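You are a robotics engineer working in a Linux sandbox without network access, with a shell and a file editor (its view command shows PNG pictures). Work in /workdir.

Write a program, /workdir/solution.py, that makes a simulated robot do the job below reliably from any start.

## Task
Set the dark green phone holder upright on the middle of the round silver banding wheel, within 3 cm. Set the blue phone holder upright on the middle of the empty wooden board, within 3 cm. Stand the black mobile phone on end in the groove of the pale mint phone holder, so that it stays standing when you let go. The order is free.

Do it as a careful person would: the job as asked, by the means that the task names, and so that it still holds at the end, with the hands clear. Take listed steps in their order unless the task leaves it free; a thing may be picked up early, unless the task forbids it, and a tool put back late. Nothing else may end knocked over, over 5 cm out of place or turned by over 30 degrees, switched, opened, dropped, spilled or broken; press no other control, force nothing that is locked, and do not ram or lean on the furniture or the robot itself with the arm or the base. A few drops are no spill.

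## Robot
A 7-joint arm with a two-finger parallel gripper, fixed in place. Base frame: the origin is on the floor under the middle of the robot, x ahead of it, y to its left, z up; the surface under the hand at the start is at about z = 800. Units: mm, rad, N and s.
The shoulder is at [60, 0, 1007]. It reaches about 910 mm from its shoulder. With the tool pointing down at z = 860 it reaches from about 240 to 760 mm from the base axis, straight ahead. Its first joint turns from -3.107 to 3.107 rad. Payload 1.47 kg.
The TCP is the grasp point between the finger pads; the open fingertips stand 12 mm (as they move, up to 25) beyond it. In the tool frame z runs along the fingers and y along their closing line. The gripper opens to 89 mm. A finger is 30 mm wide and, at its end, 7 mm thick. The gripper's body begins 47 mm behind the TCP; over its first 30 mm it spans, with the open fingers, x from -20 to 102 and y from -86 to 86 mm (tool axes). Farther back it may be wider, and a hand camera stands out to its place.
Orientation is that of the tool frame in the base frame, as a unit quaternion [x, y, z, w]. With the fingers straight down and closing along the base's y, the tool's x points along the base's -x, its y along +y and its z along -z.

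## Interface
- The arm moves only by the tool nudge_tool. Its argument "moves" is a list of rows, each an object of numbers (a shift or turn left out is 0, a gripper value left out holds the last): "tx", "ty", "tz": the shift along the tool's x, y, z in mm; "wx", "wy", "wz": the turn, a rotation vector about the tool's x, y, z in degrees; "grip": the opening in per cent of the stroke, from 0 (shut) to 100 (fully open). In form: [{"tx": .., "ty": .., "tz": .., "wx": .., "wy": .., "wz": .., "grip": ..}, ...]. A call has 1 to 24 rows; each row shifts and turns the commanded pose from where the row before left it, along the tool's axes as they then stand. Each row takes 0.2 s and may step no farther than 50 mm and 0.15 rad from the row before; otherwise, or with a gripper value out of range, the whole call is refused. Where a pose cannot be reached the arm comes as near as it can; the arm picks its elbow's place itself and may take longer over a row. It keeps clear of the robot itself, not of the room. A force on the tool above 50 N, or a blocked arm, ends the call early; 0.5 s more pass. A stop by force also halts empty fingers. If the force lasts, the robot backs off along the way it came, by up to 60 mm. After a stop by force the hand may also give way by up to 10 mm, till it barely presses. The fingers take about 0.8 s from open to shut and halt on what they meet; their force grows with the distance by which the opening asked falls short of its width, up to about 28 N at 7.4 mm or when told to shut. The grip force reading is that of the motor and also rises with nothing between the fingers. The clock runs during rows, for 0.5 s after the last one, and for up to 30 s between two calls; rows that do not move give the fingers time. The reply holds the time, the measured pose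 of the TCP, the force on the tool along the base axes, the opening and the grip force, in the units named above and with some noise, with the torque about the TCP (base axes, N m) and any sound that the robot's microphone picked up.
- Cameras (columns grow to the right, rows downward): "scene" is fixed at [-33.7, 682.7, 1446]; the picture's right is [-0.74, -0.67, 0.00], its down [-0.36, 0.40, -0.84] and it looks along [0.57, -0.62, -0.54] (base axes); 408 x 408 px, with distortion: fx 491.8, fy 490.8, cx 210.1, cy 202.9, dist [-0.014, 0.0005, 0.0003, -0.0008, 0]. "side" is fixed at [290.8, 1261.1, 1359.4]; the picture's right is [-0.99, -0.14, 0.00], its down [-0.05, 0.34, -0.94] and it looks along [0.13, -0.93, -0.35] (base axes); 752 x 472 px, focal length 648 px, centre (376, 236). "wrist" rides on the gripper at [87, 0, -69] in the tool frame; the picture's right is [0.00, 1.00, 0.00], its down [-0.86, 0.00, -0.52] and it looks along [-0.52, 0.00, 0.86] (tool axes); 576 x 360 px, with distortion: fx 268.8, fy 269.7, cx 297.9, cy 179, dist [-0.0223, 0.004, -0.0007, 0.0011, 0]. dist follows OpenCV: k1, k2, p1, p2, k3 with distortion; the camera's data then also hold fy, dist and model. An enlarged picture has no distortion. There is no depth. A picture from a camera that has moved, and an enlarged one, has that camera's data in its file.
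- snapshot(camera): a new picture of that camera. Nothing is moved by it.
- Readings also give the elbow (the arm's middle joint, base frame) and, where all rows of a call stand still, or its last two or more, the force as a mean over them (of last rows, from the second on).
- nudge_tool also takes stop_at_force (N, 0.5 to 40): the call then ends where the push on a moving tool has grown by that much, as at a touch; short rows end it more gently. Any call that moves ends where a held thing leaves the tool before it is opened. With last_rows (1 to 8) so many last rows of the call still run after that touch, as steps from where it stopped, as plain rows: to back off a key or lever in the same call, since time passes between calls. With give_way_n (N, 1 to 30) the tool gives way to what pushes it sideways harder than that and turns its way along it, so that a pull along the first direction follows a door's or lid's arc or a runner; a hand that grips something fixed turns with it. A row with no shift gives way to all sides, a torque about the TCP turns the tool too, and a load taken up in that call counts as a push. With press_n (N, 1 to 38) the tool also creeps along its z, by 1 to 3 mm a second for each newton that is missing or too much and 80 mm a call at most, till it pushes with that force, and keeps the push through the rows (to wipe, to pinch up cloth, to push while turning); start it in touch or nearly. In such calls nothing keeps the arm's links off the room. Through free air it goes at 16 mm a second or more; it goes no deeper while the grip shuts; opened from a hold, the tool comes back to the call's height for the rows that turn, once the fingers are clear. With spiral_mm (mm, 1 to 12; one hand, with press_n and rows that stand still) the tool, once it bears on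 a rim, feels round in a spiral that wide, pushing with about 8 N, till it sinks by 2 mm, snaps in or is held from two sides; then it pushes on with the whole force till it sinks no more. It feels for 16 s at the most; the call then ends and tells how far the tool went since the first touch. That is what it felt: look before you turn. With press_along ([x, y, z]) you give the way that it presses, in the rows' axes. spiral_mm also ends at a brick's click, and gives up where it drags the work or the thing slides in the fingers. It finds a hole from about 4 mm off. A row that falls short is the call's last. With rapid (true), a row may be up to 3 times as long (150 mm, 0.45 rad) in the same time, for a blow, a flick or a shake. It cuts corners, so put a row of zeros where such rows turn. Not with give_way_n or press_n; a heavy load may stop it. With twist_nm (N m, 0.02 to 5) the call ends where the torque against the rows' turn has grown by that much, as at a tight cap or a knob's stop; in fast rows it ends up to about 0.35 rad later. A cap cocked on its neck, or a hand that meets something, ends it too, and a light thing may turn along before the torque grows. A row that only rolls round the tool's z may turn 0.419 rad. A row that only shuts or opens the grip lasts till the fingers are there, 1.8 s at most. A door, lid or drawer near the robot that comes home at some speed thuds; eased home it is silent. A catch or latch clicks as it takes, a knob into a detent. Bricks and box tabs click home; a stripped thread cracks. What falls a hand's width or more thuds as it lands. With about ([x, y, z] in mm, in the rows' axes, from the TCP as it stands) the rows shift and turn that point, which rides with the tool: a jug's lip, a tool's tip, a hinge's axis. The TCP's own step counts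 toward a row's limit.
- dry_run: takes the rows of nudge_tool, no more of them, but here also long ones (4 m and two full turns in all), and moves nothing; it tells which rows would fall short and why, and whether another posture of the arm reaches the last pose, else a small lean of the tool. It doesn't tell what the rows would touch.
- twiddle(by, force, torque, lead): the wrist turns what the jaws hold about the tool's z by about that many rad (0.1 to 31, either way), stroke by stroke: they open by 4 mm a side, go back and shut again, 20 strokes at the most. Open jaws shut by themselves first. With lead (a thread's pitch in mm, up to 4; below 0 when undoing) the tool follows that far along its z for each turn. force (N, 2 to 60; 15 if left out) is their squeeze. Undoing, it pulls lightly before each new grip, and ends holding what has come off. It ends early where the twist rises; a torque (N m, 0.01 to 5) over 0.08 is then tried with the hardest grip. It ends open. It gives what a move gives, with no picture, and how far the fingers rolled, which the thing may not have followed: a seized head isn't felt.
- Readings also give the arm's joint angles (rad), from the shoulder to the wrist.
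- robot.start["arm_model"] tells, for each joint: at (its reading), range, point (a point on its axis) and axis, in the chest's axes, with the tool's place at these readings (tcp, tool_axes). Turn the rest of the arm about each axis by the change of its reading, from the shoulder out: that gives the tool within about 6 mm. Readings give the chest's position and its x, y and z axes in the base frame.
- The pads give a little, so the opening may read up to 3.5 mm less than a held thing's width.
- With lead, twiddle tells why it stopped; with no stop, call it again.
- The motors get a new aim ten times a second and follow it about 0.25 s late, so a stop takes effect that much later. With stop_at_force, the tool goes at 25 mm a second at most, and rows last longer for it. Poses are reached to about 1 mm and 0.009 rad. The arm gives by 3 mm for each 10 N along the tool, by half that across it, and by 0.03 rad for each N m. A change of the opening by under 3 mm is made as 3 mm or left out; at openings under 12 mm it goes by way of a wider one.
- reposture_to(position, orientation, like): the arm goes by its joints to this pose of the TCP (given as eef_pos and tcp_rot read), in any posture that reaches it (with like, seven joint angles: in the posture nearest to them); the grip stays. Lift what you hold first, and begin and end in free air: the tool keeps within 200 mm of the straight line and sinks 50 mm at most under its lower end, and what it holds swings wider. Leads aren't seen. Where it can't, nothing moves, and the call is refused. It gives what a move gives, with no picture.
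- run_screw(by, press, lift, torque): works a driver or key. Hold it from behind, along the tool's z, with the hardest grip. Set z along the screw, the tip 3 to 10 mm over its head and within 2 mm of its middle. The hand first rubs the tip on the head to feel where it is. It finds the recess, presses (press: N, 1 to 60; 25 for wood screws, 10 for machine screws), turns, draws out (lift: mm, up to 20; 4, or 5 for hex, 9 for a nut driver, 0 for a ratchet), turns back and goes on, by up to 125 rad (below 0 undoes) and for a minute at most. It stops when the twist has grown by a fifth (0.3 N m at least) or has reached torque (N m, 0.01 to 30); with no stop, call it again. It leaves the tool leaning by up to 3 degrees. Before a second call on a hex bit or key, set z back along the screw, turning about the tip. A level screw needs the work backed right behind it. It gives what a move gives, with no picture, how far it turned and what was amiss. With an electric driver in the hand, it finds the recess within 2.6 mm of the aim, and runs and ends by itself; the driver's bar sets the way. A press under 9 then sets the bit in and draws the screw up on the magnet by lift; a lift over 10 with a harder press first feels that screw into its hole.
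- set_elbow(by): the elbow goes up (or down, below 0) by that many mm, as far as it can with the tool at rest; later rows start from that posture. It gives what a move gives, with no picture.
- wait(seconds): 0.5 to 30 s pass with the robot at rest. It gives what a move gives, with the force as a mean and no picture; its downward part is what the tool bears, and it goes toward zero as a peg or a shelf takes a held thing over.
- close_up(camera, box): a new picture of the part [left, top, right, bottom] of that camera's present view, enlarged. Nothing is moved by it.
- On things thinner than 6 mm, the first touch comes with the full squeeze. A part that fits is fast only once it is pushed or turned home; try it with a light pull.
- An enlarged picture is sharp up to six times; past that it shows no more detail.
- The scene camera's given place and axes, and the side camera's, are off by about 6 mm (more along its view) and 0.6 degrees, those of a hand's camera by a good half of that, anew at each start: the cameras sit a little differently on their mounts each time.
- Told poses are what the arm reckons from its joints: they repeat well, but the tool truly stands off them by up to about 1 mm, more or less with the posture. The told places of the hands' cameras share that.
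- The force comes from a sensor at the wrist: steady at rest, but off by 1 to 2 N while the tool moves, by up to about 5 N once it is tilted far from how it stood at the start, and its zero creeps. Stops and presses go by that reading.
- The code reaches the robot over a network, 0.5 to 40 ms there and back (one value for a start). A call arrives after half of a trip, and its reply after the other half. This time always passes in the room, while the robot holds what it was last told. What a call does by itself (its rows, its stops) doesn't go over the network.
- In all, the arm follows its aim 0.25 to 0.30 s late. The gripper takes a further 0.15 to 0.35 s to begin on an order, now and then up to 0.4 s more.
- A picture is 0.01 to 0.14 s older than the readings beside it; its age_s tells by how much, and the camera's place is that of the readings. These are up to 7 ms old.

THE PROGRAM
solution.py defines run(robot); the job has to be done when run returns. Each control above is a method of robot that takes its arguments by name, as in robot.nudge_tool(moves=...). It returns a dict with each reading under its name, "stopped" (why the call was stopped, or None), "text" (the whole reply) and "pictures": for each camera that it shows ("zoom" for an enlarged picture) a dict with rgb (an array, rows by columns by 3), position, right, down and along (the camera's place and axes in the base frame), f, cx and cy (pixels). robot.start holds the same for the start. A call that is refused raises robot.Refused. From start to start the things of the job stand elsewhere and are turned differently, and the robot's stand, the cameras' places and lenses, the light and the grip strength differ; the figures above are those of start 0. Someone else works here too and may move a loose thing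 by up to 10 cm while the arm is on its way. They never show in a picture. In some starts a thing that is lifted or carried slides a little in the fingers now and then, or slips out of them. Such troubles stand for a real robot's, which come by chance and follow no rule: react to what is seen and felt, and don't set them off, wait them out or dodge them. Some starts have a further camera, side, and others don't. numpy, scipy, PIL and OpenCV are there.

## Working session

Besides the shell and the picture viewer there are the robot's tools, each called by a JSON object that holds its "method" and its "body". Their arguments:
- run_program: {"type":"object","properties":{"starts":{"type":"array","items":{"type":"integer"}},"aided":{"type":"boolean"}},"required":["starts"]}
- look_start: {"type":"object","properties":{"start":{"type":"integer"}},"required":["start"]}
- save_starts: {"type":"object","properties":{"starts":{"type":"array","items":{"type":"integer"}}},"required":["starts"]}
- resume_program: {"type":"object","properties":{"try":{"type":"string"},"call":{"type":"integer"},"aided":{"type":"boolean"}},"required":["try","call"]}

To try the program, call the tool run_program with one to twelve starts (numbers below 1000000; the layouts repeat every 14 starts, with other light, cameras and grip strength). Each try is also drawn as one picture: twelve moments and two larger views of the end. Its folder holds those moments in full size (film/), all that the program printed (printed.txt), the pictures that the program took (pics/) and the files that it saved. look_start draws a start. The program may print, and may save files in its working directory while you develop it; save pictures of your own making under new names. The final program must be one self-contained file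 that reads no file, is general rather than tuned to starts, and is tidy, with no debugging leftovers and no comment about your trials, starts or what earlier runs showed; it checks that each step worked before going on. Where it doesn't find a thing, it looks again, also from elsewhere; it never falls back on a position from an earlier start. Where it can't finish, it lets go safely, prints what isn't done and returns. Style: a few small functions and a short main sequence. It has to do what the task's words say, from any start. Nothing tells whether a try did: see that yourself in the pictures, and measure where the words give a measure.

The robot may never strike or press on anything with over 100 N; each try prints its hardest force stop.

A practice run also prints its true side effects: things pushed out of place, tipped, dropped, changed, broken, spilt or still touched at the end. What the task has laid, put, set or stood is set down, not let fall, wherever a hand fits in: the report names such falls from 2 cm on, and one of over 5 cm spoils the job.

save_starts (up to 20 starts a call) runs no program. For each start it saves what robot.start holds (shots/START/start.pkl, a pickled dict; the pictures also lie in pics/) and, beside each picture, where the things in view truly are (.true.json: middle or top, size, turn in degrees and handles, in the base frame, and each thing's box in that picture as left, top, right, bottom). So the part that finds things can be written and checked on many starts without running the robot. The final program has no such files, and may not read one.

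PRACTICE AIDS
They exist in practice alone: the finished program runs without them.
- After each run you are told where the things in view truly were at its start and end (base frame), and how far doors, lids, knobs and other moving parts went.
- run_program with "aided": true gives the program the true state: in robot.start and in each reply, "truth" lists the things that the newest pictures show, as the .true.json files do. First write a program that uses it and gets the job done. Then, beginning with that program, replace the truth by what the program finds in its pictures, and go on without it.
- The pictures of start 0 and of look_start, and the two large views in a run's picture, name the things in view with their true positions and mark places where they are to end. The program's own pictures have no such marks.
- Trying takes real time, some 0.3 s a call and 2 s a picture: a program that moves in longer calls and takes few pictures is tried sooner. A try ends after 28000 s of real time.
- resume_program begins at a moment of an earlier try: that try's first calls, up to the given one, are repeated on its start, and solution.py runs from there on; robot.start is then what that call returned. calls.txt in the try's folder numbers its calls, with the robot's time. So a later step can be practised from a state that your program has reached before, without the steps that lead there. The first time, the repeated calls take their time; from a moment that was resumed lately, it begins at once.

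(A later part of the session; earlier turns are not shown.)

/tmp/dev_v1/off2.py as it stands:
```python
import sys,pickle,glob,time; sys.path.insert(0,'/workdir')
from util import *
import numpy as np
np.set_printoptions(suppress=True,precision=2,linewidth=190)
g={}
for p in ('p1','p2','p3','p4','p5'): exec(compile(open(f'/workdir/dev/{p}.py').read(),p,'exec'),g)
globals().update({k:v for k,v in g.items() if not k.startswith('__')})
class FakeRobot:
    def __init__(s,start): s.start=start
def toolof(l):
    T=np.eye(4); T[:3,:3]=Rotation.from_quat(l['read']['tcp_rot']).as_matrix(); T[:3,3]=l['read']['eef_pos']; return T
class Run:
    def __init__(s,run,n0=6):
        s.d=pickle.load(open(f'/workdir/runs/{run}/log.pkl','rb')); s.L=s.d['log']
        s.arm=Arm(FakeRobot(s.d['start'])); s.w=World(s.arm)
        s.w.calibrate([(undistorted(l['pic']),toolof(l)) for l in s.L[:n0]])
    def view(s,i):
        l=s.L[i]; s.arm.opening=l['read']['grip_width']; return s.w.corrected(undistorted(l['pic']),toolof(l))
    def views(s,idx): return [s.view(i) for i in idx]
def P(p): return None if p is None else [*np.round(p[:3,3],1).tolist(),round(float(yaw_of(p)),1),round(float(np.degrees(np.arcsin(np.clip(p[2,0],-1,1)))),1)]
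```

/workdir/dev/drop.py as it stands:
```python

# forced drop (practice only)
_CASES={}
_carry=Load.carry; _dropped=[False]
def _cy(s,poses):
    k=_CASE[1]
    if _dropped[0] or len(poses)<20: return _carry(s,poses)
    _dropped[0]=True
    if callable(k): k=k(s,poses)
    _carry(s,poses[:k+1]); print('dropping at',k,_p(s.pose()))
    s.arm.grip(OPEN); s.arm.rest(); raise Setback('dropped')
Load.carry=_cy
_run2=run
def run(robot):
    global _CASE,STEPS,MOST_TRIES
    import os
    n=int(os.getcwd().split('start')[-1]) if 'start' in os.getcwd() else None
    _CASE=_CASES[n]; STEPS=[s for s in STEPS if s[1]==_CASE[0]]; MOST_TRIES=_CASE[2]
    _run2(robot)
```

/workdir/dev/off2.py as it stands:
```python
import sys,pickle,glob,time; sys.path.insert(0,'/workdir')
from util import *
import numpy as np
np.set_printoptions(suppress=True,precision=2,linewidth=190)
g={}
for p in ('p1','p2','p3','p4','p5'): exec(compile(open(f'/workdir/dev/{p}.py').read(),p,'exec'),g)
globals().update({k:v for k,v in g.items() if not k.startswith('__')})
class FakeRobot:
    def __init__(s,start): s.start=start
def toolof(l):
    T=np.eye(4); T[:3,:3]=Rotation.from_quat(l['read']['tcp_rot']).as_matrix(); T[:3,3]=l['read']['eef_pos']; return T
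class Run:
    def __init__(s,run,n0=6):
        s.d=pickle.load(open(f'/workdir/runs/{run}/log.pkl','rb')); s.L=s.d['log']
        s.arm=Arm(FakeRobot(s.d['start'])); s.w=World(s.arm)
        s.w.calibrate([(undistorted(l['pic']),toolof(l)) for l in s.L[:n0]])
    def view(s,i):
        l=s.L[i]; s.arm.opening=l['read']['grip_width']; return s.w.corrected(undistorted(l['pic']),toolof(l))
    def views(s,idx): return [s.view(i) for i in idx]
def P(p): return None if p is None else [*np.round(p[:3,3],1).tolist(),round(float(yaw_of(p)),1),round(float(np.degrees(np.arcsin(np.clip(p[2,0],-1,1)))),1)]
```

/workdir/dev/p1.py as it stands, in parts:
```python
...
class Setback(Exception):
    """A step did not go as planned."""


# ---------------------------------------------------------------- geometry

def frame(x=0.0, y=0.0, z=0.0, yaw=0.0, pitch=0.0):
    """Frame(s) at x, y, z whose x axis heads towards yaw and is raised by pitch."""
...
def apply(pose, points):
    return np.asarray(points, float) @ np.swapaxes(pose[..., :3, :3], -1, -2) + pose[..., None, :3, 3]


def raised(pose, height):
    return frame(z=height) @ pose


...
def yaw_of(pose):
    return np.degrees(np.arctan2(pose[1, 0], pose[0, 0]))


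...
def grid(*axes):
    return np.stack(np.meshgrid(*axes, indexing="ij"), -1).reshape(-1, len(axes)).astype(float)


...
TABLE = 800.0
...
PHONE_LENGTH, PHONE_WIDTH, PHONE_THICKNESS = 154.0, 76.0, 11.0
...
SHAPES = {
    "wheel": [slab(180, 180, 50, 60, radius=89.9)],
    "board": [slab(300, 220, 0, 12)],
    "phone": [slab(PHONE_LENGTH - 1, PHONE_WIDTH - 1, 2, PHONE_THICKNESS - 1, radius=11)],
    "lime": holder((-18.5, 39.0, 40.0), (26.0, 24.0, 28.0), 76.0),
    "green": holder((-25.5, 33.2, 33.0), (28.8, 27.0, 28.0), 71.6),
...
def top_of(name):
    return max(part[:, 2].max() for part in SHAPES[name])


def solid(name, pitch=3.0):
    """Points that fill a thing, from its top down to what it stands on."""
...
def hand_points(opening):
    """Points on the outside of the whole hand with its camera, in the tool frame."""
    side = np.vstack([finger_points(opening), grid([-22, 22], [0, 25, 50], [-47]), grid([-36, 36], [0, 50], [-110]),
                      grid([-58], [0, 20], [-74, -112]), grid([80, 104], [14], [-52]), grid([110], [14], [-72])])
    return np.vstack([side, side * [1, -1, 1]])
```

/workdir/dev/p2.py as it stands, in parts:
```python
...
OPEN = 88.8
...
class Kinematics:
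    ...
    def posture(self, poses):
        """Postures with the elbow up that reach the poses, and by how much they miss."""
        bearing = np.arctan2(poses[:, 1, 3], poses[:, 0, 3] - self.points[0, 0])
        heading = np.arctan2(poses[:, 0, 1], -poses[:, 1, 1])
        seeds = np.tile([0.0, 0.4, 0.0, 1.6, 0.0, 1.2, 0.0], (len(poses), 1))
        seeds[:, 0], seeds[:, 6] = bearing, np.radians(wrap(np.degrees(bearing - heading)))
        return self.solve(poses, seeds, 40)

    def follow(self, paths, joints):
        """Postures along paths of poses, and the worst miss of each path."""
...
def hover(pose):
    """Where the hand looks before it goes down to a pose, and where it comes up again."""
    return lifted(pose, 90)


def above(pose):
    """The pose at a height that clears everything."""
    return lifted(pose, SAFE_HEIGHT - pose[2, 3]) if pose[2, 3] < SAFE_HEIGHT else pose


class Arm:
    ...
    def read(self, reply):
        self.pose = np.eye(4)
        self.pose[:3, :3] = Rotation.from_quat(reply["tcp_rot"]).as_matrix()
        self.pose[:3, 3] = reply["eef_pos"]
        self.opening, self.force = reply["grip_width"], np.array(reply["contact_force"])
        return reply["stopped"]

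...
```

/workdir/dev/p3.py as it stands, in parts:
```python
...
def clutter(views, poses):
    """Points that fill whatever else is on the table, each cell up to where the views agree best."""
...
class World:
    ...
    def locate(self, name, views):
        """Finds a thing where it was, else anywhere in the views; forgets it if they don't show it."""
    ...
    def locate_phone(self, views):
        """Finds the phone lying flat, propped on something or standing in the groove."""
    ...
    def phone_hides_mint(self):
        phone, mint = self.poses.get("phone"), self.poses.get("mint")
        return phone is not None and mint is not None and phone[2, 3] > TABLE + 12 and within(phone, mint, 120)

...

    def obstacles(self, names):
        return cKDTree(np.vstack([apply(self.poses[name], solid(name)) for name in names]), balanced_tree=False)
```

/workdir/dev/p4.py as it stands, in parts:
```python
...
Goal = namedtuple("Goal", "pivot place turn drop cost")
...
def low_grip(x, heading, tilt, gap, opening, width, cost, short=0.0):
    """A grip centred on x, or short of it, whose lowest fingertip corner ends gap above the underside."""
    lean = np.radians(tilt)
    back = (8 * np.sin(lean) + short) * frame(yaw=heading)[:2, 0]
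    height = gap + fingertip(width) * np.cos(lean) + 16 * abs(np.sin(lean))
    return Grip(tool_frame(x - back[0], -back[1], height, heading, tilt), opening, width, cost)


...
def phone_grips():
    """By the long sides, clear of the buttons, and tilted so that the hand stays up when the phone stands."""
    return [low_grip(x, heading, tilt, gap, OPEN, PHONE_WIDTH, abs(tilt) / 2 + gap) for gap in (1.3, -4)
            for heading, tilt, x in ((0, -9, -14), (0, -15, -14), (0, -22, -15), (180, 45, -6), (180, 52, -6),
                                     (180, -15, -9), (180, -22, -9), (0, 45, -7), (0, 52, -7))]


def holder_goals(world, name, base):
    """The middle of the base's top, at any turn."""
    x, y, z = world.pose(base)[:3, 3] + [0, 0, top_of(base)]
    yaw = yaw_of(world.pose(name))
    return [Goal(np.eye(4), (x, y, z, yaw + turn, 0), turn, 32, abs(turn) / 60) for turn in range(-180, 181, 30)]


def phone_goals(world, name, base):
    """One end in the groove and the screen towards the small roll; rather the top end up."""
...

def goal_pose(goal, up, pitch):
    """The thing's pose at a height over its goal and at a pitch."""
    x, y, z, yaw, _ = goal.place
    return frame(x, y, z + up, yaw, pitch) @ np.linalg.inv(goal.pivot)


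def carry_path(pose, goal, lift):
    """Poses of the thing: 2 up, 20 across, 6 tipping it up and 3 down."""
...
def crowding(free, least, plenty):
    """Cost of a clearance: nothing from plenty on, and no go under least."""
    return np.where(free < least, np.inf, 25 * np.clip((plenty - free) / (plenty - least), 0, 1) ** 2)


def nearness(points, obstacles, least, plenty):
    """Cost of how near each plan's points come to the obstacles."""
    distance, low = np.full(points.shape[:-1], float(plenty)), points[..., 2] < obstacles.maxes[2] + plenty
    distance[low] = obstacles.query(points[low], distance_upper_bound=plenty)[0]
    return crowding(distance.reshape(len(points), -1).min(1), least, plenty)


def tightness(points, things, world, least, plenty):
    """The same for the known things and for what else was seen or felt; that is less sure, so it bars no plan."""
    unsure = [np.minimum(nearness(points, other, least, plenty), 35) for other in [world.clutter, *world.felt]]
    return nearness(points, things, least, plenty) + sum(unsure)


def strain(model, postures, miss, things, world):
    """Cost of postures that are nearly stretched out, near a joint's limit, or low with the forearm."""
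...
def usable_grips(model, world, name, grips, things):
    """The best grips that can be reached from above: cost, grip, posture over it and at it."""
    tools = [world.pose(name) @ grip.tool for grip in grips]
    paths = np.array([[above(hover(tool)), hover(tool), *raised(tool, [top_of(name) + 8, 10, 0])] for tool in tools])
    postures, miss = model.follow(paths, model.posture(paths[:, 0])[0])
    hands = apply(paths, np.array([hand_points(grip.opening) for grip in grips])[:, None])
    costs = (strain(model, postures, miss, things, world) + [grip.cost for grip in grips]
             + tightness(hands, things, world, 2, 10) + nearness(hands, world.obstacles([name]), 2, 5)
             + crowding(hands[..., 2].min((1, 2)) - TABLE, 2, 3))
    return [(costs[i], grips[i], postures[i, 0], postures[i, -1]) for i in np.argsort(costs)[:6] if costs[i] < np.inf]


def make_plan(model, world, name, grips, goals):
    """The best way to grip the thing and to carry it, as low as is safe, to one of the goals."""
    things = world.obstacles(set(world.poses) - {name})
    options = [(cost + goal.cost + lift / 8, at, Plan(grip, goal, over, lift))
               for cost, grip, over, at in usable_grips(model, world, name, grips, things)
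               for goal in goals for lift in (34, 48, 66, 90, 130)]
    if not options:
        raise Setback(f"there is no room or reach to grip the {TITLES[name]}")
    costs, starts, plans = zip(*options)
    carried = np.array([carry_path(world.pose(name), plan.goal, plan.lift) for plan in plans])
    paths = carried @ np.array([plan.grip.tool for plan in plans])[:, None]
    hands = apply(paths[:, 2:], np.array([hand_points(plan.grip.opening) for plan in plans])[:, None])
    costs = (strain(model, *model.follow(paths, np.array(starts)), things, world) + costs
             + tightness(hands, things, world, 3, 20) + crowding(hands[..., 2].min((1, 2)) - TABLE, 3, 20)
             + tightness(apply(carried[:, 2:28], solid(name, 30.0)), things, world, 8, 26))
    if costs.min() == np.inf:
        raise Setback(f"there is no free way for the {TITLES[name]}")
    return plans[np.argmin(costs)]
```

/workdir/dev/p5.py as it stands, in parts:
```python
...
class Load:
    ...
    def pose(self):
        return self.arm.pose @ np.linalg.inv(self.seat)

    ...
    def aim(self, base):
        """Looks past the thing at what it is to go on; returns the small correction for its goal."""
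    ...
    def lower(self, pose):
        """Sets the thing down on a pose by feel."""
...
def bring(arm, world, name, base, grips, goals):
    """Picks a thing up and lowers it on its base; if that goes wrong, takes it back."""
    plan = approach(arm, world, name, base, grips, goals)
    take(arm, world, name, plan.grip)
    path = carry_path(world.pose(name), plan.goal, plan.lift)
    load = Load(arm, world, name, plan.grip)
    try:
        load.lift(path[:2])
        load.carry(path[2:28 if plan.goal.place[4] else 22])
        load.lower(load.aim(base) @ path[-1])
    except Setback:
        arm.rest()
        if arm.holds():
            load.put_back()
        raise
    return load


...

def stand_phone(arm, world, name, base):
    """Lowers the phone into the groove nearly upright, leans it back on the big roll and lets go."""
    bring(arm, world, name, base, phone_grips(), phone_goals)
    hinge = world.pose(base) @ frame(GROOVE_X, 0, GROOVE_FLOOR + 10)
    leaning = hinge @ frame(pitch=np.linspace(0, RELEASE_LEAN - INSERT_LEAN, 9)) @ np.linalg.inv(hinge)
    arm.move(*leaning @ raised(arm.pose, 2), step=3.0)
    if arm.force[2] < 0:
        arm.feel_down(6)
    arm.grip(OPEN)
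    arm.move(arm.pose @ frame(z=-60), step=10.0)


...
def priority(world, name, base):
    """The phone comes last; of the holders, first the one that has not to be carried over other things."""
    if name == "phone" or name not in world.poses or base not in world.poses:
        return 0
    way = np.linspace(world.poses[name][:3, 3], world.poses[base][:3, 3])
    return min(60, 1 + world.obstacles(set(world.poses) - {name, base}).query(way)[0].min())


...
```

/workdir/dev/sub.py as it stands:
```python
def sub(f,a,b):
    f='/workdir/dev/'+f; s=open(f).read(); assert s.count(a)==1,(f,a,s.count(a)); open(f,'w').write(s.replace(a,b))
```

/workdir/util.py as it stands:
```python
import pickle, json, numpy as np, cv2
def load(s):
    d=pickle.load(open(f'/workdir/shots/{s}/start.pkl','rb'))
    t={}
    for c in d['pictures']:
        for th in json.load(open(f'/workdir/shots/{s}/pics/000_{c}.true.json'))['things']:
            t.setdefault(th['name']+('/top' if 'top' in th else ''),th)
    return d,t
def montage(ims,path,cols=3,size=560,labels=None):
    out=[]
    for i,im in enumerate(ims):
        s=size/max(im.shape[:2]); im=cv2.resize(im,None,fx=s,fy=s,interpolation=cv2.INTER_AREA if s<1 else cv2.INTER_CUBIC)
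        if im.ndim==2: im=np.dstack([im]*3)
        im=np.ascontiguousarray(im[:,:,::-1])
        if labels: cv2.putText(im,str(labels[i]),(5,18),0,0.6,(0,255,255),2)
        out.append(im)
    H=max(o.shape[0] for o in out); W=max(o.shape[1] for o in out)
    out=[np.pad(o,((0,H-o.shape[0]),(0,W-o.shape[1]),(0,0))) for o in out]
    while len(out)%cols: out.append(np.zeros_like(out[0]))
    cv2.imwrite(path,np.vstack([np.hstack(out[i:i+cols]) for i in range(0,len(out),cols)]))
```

View /tmp/m.png

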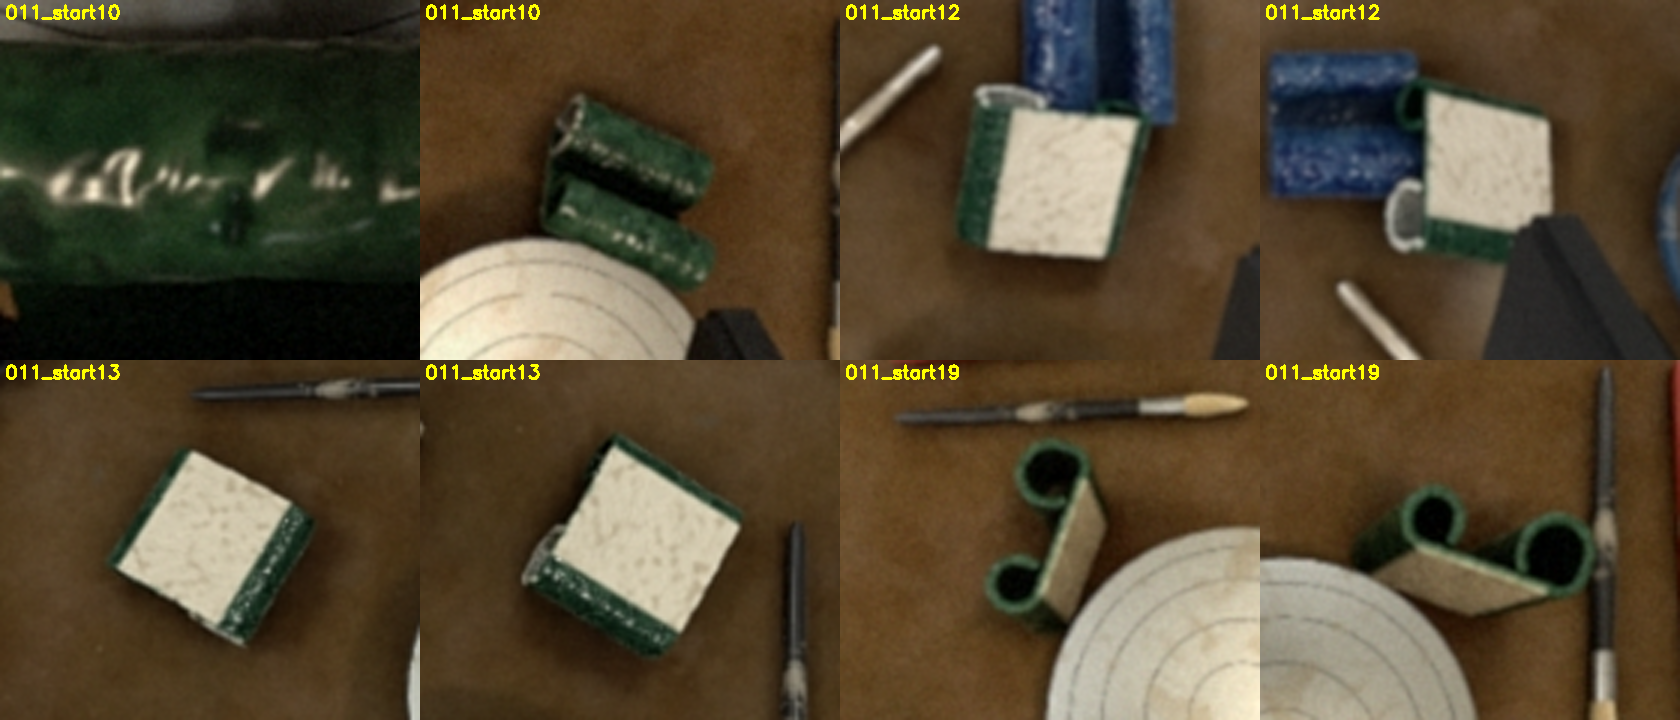

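```bash
cd /workdir; grep -E "phone|SETB|mint" runs/016_start6/events.txt | cut -c1-150 | tail -32; echo; grep -E "phone|SETB|mint" runs/016_start4/events.txt | cut -c1-150 | tail -8
```

```text
23 26.3 locate phone 7 [552.1, 265.5, 800.0, 57.7, 0.0] standing False 0.87
23 26.3 locate mint 7 [431.2, 411.0, 800.0, -89.8, 0.0] 0.93
23 26.3 plan phone at [-12.0, 0.0, 22.0] head 0 tilt -15 turn 32 lift 66 cpu 1.0
27 44.9 locate phone 1 [551.3, 262.9, 800.0, 58.2, 0.0] 0.82
31 48.3 locate phone 1 [550.8, 262.6, 800.0, 58.4, 0.0] 0.79
39 57.2 check phone [551.1, 262.0, 865.3, 58.6, 0.4] slide [-0.7, 0.4] 0.7 0.82 77.1 27.4 Fz -2.0
42 61.1 check phone [496.4, 360.4, 864.1, 72.7, -0.0] slide [-0.6, 0.5] 0.5 0.82 77.1 27.9 Fz -2.5
45 64.5 check phone [455.1, 436.2, 861.8, 84.3, -0.3] slide [-0.6, 0.3] 0.5 0.79 77.1 28.3 Fz -2.3
47 67.0 SETBACK dropped
75 98.2 locate phone 8 [452.3, 466.9, 827.7, 83.0, -20.7] standing False 0.89 0.5 0.55
75 98.2 SETBACK there is no free way for the phone
101 138.5 locate phone 8 [452.6, 466.7, 828.5, 83.2, -20.9] standing False 0.89 0.54 0.54
101 138.5 plan phone at [-11.0, 0.0, 22.0] head 180 tilt -15 turn 187 lift 34 cpu 0.8
105 152.6 locate phone 1 [450.7, 462.6, 828.5, 83.1, -20.9] 0.84
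109 156.1 locate phone 1 [451.0, 463.4, 828.5, 83.1, -20.9] 0.84
118 165.2 check phone [450.5, 462.9, 862.7, 83.1, -21.5] slide [-0.2, -0.4] 0.5 0.81 76.8 27.9 Fz -2.3
121 171.2 check phone [440.9, 471.4, 861.6, 167.3, -0.5] slide [-1.0, 0.2] 1.1 0.83 76.8 27.7 Fz -2.7
124 176.8 check phone [433.3, 478.1, 860.8, -108.7, 0.3] slide [-1.4, -0.0] 0.7 0.82 76.8 27.3 Fz -2.4
127 182.1 check phone [431.3, 448.5, 928.3, -89.9, -57.2] slide [-1.6, -0.7] 0.6 0.82 76.8 27.7 Fz -2.7
130 185.4 check phone [431.1, 413.6, 943.3, -86.0, -86.4] slide [-1.3, -0.6] 0.9 0.82 76.8 27.2 Fz -3.3
132 186.6 check phone [431.1, 413.4, 943.2, -86.2, -86.2] slide [-1.4, -0.7] 0.7 0.8 76.8 27.3 Fz -3.3
132 186.6 confirm mint [431.2, 411.0, 800.0, -89.8, 0.0] [430.7, 407.1, 800.0, -90.2, 0.0] 0.9
138 196.7 check phone [431.5, 410.0, 884.0, -86.9, -86.3] slide [-1.0, -1.0] 0.8 0.85 76.8 27.5 Fz -1.4
169 234.7 locate phone 8 [432.9, 434.5, 876.3, -91.2, -67.2] standing True 0.4 0.57 0.9

75 99.5 locate phone 8 [468.4, 390.1, 800.0, 1.9, 0.0] standing False 0.84 -0.13 0.52
75 99.5 locate mint 8 [430.1, 309.0, 800.0, -90.0, 0.0] 0.91
75 99.5 SETBACK there is no room or reach to grip the phone
101 138.6 locate phone 8 [468.5, 390.1, 800.0, 1.6, 0.0] standing False 0.84 0.44 0.57
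101 138.6 locate mint 8 [429.7, 309.1, 800.0, -90.2, 0.0] 0.91
101 138.6 SETBACK there is no room or reach to grip the phone
127 177.0 locate phone 8 [468.5, 390.1, 800.0, 1.9, 0.0] standing False 0.84 -0.11 0.46
127 177.0 locate mint 8 [430.0, 309.1, 800.0, -90.1, 0.0] 0.91
```

```bash
cd /workdir; cat > /tmp/t4.py <<'E'
exec(open('/workdir/dev/off2.py').read())
R=Run('016_start6',7); w=R.w
def survey(lo,hi):
    V=R.views([i for i,l in enumerate(R.L) if lo<=l['n']<=hi])
    for name in SHAPES:
        if name=='phone': w.locate_phone(V)
        elif not (name=='mint' and w.phone_hides_mint()): w.locate(name,V)
    w.clutter=cKDTree(clutter(V,w.poses))
survey(0,23); survey(48,75)
print({k:P(v) for k,v in w.poses.items()})
name='phone'; model=R.arm.model; things=w.obstacles(set(w.poses)-{name})
grips=phone_grips()
tools = [w.pose(name) @ grip.tool for grip in grips]
paths = np.array([[above(hover(tool)), hover(tool), *raised(tool, [top_of(name) + 8, 10, 0])] for tool in tools])
postures, miss = model.follow(paths, model.posture(paths[:, 0])[0])
hands = apply(paths, np.array([hand_points(grip.opening) for grip in grips])[:, None])
for g_,a,b,c,m in zip(grips,strain(model, postures, miss, things, w),tightness(hands, things, w, 2, 10),nearness(hands, w.obstacles([name]), 2, 5),miss): print(P(g_.tool),g_.cost,round(a),round(b,0),c,round(m,1)) if a<1e9 else print(P(g_.tool),'strain inf',round(m,1),b,c)
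for cost,grip,over,at in usable_grips(model,w,name,grips,things):
  for goal in phone_goals(w,name,'mint'):
    out=[]
    for lift in (34,66,130):
        carried=carry_path(w.pose(name),goal,lift)[None]; paths=carried@grip.tool
        hands=apply(paths[:,2:],hand_points(grip.opening)[None,None])
        po,mi=model.follow(paths,at[None])
        out.append(np.round([strain(model,po,mi,things,w)[0],tightness(hands,things,w,3,20)[0],crowding(hands[...,2].min((1,2))-TABLE,3,20)[0],tightness(apply(carried[:,2:28],solid(name,30.)),things,w,8,26)[0],mi[0]]).tolist())
    print(P(grip.tool),round(goal.turn),out)
E
python3 /tmp/t4.py
```

```text
{'mint': [431.2, 411.0, 800.0, -89.8, 0.0], 'wheel': [641.7, -118.0, 800.0, 0.0, 0.0], 'board': [305.7, 115.1, 800.0, 73.8, 0.0], 'phone': [452.3, 466.9, 827.7, 83.0, -20.7], 'lime': [778.2, 377.6, 800.0, -171.4, 0.0], 'green': [706.6, 266.0, 800.0, -92.8, 0.0], 'blue': [810.8, 195.8, 800.0, 81.7, 0.0]}
[-12.7, 0.0, 20.3, 0.0, -9.0] strain inf 5.3 44.148847423147494 0.0
[-11.9, 0.0, 21.5, 0.0, -15.0] strain inf 135.4 26.83193636892168 0.0
[-12.0, 0.0, 22.8, 0.0, -22.0] strain inf 55.3 23.27488327876632 0.0
[-0.3, -0.0, 24.4, 180.0, 45.0] strain inf 116.8 19.417429054210686 0.0
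[0.3, -0.0, 24.2, 180.0, 52.0] strain inf 147.5 16.350982599110598 0.0
[-11.1, 0.0, 21.5, 180.0, -15.0] 8.8 1 inf 0.0 0.0
[-12.0, 0.0, 22.8, 180.0, -22.0] 12.3 0 inf 0.0 0.0
[-12.7, 0.0, 24.4, 0.0, 45.0] 23.8 0 5.0 0.0 0.0
[-13.3, 0.0, 24.2, 0.0, 52.0] 27.3 0 2.0 0.0 0.0
[-12.7, 0.0, 15.0, 0.0, -9.0] strain inf 3.0 inf 0.0
[-11.9, 0.0, 16.2, 0.0, -15.0] strain inf 133.2 43.493951262989754 0.0
[-12.0, 0.0, 17.5, 0.0, -22.0] strain inf 296.8 34.021240391274155 0.0
[-0.3, -0.0, 19.1, 180.0, 45.0] strain inf 131.2 11.957585495773799 0.0
[0.3, -0.0, 18.9, 180.0, 52.0] strain inf 145.7 35.0 0.0
[-11.1, 0.0, 16.2, 180.0, -15.0] 3.5 1 inf 0.0 0.0
[-12.0, 0.0, 17.5, 180.0, -22.0] 7.0 0 inf 0.0 0.0
[-12.7, 0.0, 19.1, 0.0, 45.0] 18.5 0 11.0 0.0 0.0
[-13.3, 0.0, 18.9, 0.0, 52.0] 22.0 0 16.0 0.0 0.0
[-12.7, 0.0, 24.4, 0.0, 45.0] 7 [[inf, inf, inf, 1.0, 2.0], [inf, inf, inf, 0.0, 0.0], [inf, inf, inf, 0.0, 0.0]]
[-12.7, 0.0, 24.4, 0.0, 45.0] -353 [[inf, inf, inf, 1.0, 283.0], [inf, inf, inf, 0.0, 298.0], [inf, inf, inf, 0.0, 347.0]]
[-12.7, 0.0, 24.4, 0.0, 45.0] -173 [[inf, 0.0, 0.0, 1.0, 171.0], [inf, 0.0, 0.0, 0.0, 180.0], [inf, 0.0, 0.0, 0.0, 196.0]]
[-12.7, 0.0, 24.4, 0.0, 45.0] 187 [[inf, 0.0, 0.0, 1.0, 129.0], [inf, 0.0, 0.0, 0.0, 140.0], [inf, 0.0, 0.0, 0.0, 182.0]]
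[-13.3, 0.0, 24.2, 0.0, 52.0] 7 [[inf, inf, inf, 1.0, 0.0], [inf, inf, inf, 0.0, 0.0], [inf, inf, inf, 0.0, 0.0]]
[-13.3, 0.0, 24.2, 0.0, 52.0] -353 [[inf, inf, inf, 1.0, 277.0], [inf, inf, inf, 0.0, 326.0], [inf, inf, inf, 0.0, 370.0]]
[-13.3, 0.0, 24.2, 0.0, 52.0] -173 [[inf, 0.0, 0.0, 1.0, 190.0], [inf, 0.0, 0.0, 0.0, 195.0], [inf, 0.0, 0.0, 0.0, 226.0]]
[-13.3, 0.0, 24.2, 0.0, 52.0] 187 [[inf, 0.0, 0.0, 1.0, 167.0], [inf, 0.0, 0.0, 0.0, 184.0], [inf, 0.0, 0.0, 0.0, 196.0]]
[-12.7, 0.0, 19.1, 0.0, 45.0] 7 [[inf, inf, inf, 1.0, 2.0], [inf, inf, inf, 0.0, 0.0], [inf, inf, inf, 0.0, 0.0]]
[-12.7, 0.0, 19.1, 0.0, 45.0] -353 [[inf, inf, inf, 1.0, 278.0], [inf, inf, inf, 0.0, 296.0], [inf, inf, inf, 0.0, 346.0]]
[-12.7, 0.0, 19.1, 0.0, 45.0] -173 [[inf, 0.0, 0.0, 1.0, 170.0], [inf, 0.0, 0.0, 0.0, 175.0], [inf, 0.0, 0.0, 0.0, 73.0]]
[-12.7, 0.0, 19.1, 0.0, 45.0] 187 [[inf, 0.0, 0.0, 1.0, 164.0], [inf, 0.0, 0.0, 0.0, 166.0], [inf, 0.0, 0.0, 0.0, 156.0]]
[-13.3, 0.0, 18.9, 0.0, 52.0] 7 [[inf, inf, inf, 1.0, 1.0], [inf, inf, inf, 0.0, 1.0], [inf, inf, inf, 0.0, 0.0]]
[-13.3, 0.0, 18.9, 0.0, 52.0] -353 [[inf, inf, inf, 1.0, 278.0], [inf, inf, inf, 0.0, 290.0], [inf, inf, inf, 0.0, 370.0]]
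[-13.3, 0.0, 18.9, 0.0, 52.0] -173 [[inf, 0.0, 0.0, 1.0, 225.0], [inf, 0.0, 0.0, 0.0, 218.0], [inf, 0.0, 0.0, 0.0, 211.0]]
[-13.3, 0.0, 18.9, 0.0, 52.0] 187 [[inf, 0.0, 0.0, 1.0, 168.0], [inf, 0.0, 0.0, 0.0, 168.0], [inf, 0.0, 0.0, 0.0, 201.0]]
```

```bash
cd /workdir; cat dev/moves.py; python3 dev/moves.py 006 007 008 017 | cut -c1-140
```

```text
import sys,re,ast,glob,numpy as np
for d in sorted(sum((glob.glob(f'/workdir/runs/{p}_start*') for p in sys.argv[1:]),[]),key=lambda s:int(s.split('start')[1])):
    last={};held={};why=''
    for line in open(d+'/events.txt'):
        w=line.split(None,3)
        if len(w)<4: continue
        if w[2]=='SETBACK': why='slip' if 'left' in w[3] else 'other'
        if w[2]=='plan': plan=w[3].strip()
        if w[2]=='check':
            n=w[3].split()[0]; last[n]=ast.literal_eval(re.search(r'\[.*?\]',w[3]).group()); held[n]=True
        if w[2]=='locate':
            n=w[3].split()[0]; m=re.search(r'\[.*?\]',w[3])
            if not m:
                if n!='lime': print(d[-11:],w[0],n,'NOT FOUND',w[3].strip())
                continue
            p=ast.literal_eval(m.group())
            if n in last:
                dd=np.hypot(p[0]-last[n][0],p[1]-last[n][1]); da=(p[3]-last[n][3]+180)%360-180
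                if dd>8 or (abs(da)>10 and n not in('wheel',)): print(d[-11:],w[0],n,'slip ' if why=='slip' else 'mover' if not why else why,last[n][:4],'->',p[:4],'d %.0f r %.0f->%.0f turn %.0f'%(dd,np.hypot(*last[n][:2]),np.hypot(*p[:2]),da))
            last[n]=p
        if w[2]=='plan': why=''
/007_start3 28 green mover [729.9, 236.5, 800.0, -93.2] -> [733.7, 304.0, 800.0, -92.7] d 68 r 767->794 turn 0
/007_start5 177 phone slip  [621.1, 326.3, 864.9, -34.9] -> [540.1, 343.0, 800.0, 6.7] d 83 r 702->640 turn 42
/007_start8 59 green slip  [680.4, 60.0, 800.0, -175.0] -> [746.4, 76.1, 800.0, 179.2] d 68 r 683->750 turn -6
/007_start9 28 green mover [729.5, 88.1, 800.0, -83.3] -> [696.6, 168.9, 800.0, -84.6] d 87 r 735->717 turn -1
008_start15 28 green mover [704.9, 257.2, 800.0, 82.3] -> [718.1, 326.4, 800.0, 86.3] d 70 r 750->789 turn 4
008_start20 28 green mover [703.6, 264.5, 800.0, -92.5] -> [672.3, 208.9, 800.0, -85.9] d 64 r 752->704 turn 7
008_start20 71 green slip  [672.3, 207.2, 865.3, -86.0] -> [672.4, 192.5, 800.0, -79.3] d 15 r 704->699 turn 7
008_start21 59 green slip  [699.8, 40.8, 800.0, -25.1] -> [685.6, 45.1, 800.0, -25.2] d 15 r 701->687 turn -0
008_start21 121 blue mover [817.5, 210.7, 800.0, 163.3] -> [822.9, 136.1, 800.0, 168.7] d 75 r 844->834 turn 5
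008_start21 161 blue slip  [822.8, 136.2, 832.7, 167.7] -> [754.2, 95.5, 800.0, 147.2] d 80 r 834->760 turn -20
008_start22 110 blue slip  [621.5, 379.5, 833.4, -55.5] -> [538.4, 307.4, 800.0, -60.3] d 110 r 728->620 turn -5
008_start23 28 green mover [730.1, 87.2, 800.0, -83.0] -> [707.7, 183.0, 800.0, -82.8] d 98 r 735->731 turn 0
008_start24 83 blue NOT FOUND blue 1 None 0.0
008_start24 105 wheel mover [643.9, -370.5, 800.0, 0.0] -> [106.0, 23.8, 800.0, 0.0] d 667 r 743->109 turn 0
008_start24 105 green NOT FOUND green 7 None 0.2
008_start24 105 blue mover [806.8, 224.0, 800.0, -88.9] -> [727.9, 281.7, 800.0, -88.0] d 98 r 837->781 turn 1
008_start24 120 green NOT FOUND green 12 None 0.42
008_start24 166 wheel slip  [105.7, 21.7, 800.0, 0.0] -> [643.9, -370.4, 800.0, 0.0] d 666 r 108->743 turn 0
008_start24 166 blue slip  [643.5, 173.4, 836.7, -94.4] -> [593.6, 136.3, 800.0, -119.5] d 62 r 666->609 turn -25
008_start25 58 green slip  [593.3, 437.0, 800.0, 74.1] -> [589.9, 429.3, 800.0, 75.9] d 8 r 737->730 turn 2
008_start25 161 blue slip  [909.1, 192.6, 800.0, -160.5] -> [924.9, 210.3, 800.0, -179.5] d 24 r 929->949 turn -19
008_start25 254 phone slip  [743.6, 111.2, 863.3, -103.7] -> [712.2, 151.6, 800.0, -83.4] d 51 r 752->728 turn 20
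017_start25 263 phone mover [479.4, 362.5, 882.4, 89.3] -> [479.0, 386.2, 874.2, 88.9] d 24 r 601->615 turn -0
17_start216 216 phone mover [429.5, 410.5, 883.3, 88.8] -> [429.7, 433.9, 875.1, 90.4] d 23 r 594->611 turn 2
17_start222 208 phone mover [429.0, 362.1, 880.5, 90.0] -> [429.2, 383.1, 873.9, 89.1] d 21 r 561->575 turn -1
17_start227 210 phone mover [479.5, 361.4, 882.4, 88.0] -> [478.4, 384.3, 874.4, 89.2] d 23 r 600->614 turn 1
17_start231 233 phone slip  [508.9, 362.4, 863.1, 112.4] -> [418.6, 432.5, 822.0, 83.5] d 114 r 625->602 turn -29
17_start231 293 phone mover [427.8, 359.4, 883.4, 95.0] -> [426.7, 382.0, 874.0, 88.5] d 23 r 559->573 turn -6
17_start243 201 phone mover [429.7, 311.5, 882.1, 88.2] -> [429.9, 333.0, 874.2, 89.2] d 22 r 531->544 turn 1
17_start245 251 phone mover [430.9, 359.4, 881.8, 91.7] -> [432.4, 380.8, 874.9, 88.3] d 21 r 561->576 turn -3
17_start248 31 green mover [735.2, -76.3, 800.0, -113.3] -> [636.5, -69.9, 800.0, -111.2] d 99 r 739->640 turn 2
17_start248 78 green slip  [636.9, -71.0, 866.3, -109.9] -> [665.7, -80.7, 800.0, -89.0] d 30 r 641->671 turn 21
17_start248 318 phone mover [431.7, 160.6, 882.2, 90.1] -> [431.5, 182.3, 874.1, 90.2] d 22 r 461->468 turn 0
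17_start251 27 green mover [662.7, -11.8, 800.0, -164.5] -> [625.9, 22.1, 800.0, -161.3] d 50 r 663->626 turn 3
17_start251 220 phone mover [428.7, 159.8, 882.4, 87.5] -> [428.3, 182.4, 876.4, 87.2] d 23 r 458->466 turn -0
17_start257 203 phone mover [428.5, 310.1, 882.7, 89.2] -> [427.1, 331.9, 874.9, 88.8] d 22 r 529->541 turn -0
17_start264 131 green slip  [694.3, 176.1, 861.9, -2.5] -> [616.9, 108.6, 800.0, 2.2] d 103 r 716->626 turn 5
17_start264 319 phone mover [429.2, 359.6, 882.5, 87.5] -> [428.7, 383.2, 874.6, 90.6] d 24 r 560->575 turn 3
17_start274 191 phone slip  [470.3, 371.7, 858.5, 107.0] -> [452.3, 430.1, 825.2, 95.8] d 61 r 599->624 turn -11
17_start274 251 phone mover [430.1, 361.1, 883.2, 88.7] -> [430.2, 385.1, 873.4, 90.4] d 24 r 562->577 turn 2
```

```bash
cd /workdir; python3 - <<'E'
import pickle,numpy as np
d=pickle.load(open('runs/016_start4/log.pkl','rb')); seen={}
for l in d['log'][:12]:
    for t in l['truth'] or []:
        if 'button' in t['name'] or 'mobile' in t['name']: seen.setdefault(t['name'],t)
for t in seen.values(): print(t)
p=seen['mobile phone']; a=np.radians(p['yaw']+90)
for k,t in seen.items():
    v=np.array(t['centre'])-p['centre']; print(k,np.round([v[0]*np.cos(a)+v[1]*np.sin(a),-v[0]*np.sin(a)+v[1]*np.cos(a)],1))
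E
```

```text
{'name': 'mobile phone', 'centre': [581.0, 351.0, 805.0], 'size': [77.0, 154.0, 11.0], 'yaw': 143.0, 'tilt': 0, 'foot_top_z': [800.0, 811.0]}
{'name': 'phone side button', 'centre': [537.0, 357.0, 806.0], 'handles': [[536.0, 358.0, 806.0]], 'moves': 'slides', 'axis': [0.8, -0.61, 0.0], 'now': -0.0, 'shut_open': [0.0, 1.0]}
{'name': 'volume down button', 'centre': [597.0, 308.0, 806.0], 'handles': [[598.0, 308.0, 806.0]], 'moves': 'slides', 'axis': [-0.8, 0.61, 0.0], 'now': -0.0, 'shut_open': [0.0, 1.0]}
{'name': 'volume up button', 'centre': [588.0, 296.0, 806.0], 'handles': [[589.0, 295.0, 806.0]], 'moves': 'slides', 'axis': [-0.8, 0.61, 0.0], 'now': -0.0, 'shut_open': [0.0, 1.0]}
mobile phone [-0.  0.]
phone side button [ 21.7 -38.8]
volume down button [24.7 38.7]
volume up button [39.7 38.7]
```

```bash
cd /workdir/dev; python3 - <<'E'
from sub import sub
sub('p1.py','''    """A step did not go as planned."""
''','''    """A step did not go as planned."""


class NoWay(Setback):
    """There is no grip or no path for a thing as it lies."""
''')
sub('p4.py','''def holder_goals(world, name, base):''','''def spare_grips():
    """For moving the phone aside: anywhere on its long sides but on the buttons."""
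    return [low_grip(x, heading, tilt, 1.3, OPEN, PHONE_WIDTH, abs(x) / 2 + abs(tilt) / 4)
            for x, tilts in ((-14, (0, 20, -20, 45)), (-35, (0, 20, -20, 45)), (-56, (0, 20, -20)), (65, (0,)))
            for heading in (0, 180) for tilt in tilts]


def holder_goals(world, name, base):''')
sub('p4.py','''def goal_pose(goal, up, pitch):''','''def spare_goals(world, name, _):
    """Flat on the table nearby, with room all round and rather towards its middle."""
    pose, shifts = world.pose(name), grid(np.arange(-150, 151, 30), np.arange(-150, 151, 30))
    x, y = (pose[:2, 3] + shifts).T
    costs = (tightness(apply(frame(x, y, TABLE, yaw_of(pose)), solid(name, 10.0)), world.obstacles(but={name}), world, 5, 45)
             + np.hypot(*shifts.T) / 20 + np.hypot(x - 560, y - 100) / 25)
    return [Goal(np.eye(4), (x[i], y[i], TABLE, yaw_of(pose), 0), 0, 20, costs[i]) for i in np.argsort(costs)[:10]]


def goal_pose(goal, up, pitch):''')
sub('p4.py','raise Setback(f"there is no room or reach','raise NoWay(f"there is no room or reach')
sub('p4.py','raise Setback(f"there is no free way','raise NoWay(f"there is no free way')
sub('p4.py',"things = world.obstacles(set(world.poses) - {name})","things = world.obstacles(but={name})")
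sub('p4.py',"nearness(hands, world.obstacles([name]), 2, 5)","nearness(hands, world.obstacles(but=set(SHAPES) - {name}), 2, 5)")
sub('p5.py',"world.obstacles(set(world.poses) - {name, base})","world.obstacles(but={name, base})")
sub('p3.py','''    def obstacles(self, names):
        return cKDTree(np.vstack([apply(self.poses[name], solid(name)) for name in names]), balanced_tree=False)''',
'''    def obstacles(self, but):
        points = [apply(pose, solid(name)) for name, pose in self.poses.items() if name not in but]
        return cKDTree(np.vstack([np.empty((0, 3)), *points]), balanced_tree=False)''')
sub('p5.py','''    """Picks a thing up and lowers it on its base; if that goes wrong, takes it back."""''','''    """Picks a thing up and lowers it on its base, or else on the table; if that goes wrong, takes it back."""''')
sub('p5.py',"load.lower(load.aim(base) @ path[-1])","load.lower(load.aim(base) @ path[-1] if base else path[-1])")
sub('p5.py','''def stand_phone(arm, world, name, base):
    """Lowers the phone into the groove nearly upright, leans it back on the big roll and lets go."""
    bring(arm, world, name, base, phone_grips(), phone_goals)
''','''def stand_phone(arm, world, name, base):
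    """Lowers the phone into the groove nearly upright, leans it back on the big roll and lets go.

    If it lies too awkwardly for that, it is laid aside for the next try.
    """
    try:
        bring(arm, world, name, base, phone_grips(), phone_goals)
    except NoWay:
        bring(arm, world, name, None, spare_grips(), spare_goals)
        raise
''')
E
cat > /tmp/cases.py <<'E'
_CASES={4:("phone",13,4),6:("phone",15,4),18:("phone",12,4),1:("phone",14,4),9:("phone",12,4),12:("green",7,3)}
E
cd /workdir; sh dev/mk.sh "dev/harness.py dev/drop.py /tmp/cases.py"
```

```text
1100 solution.py
```

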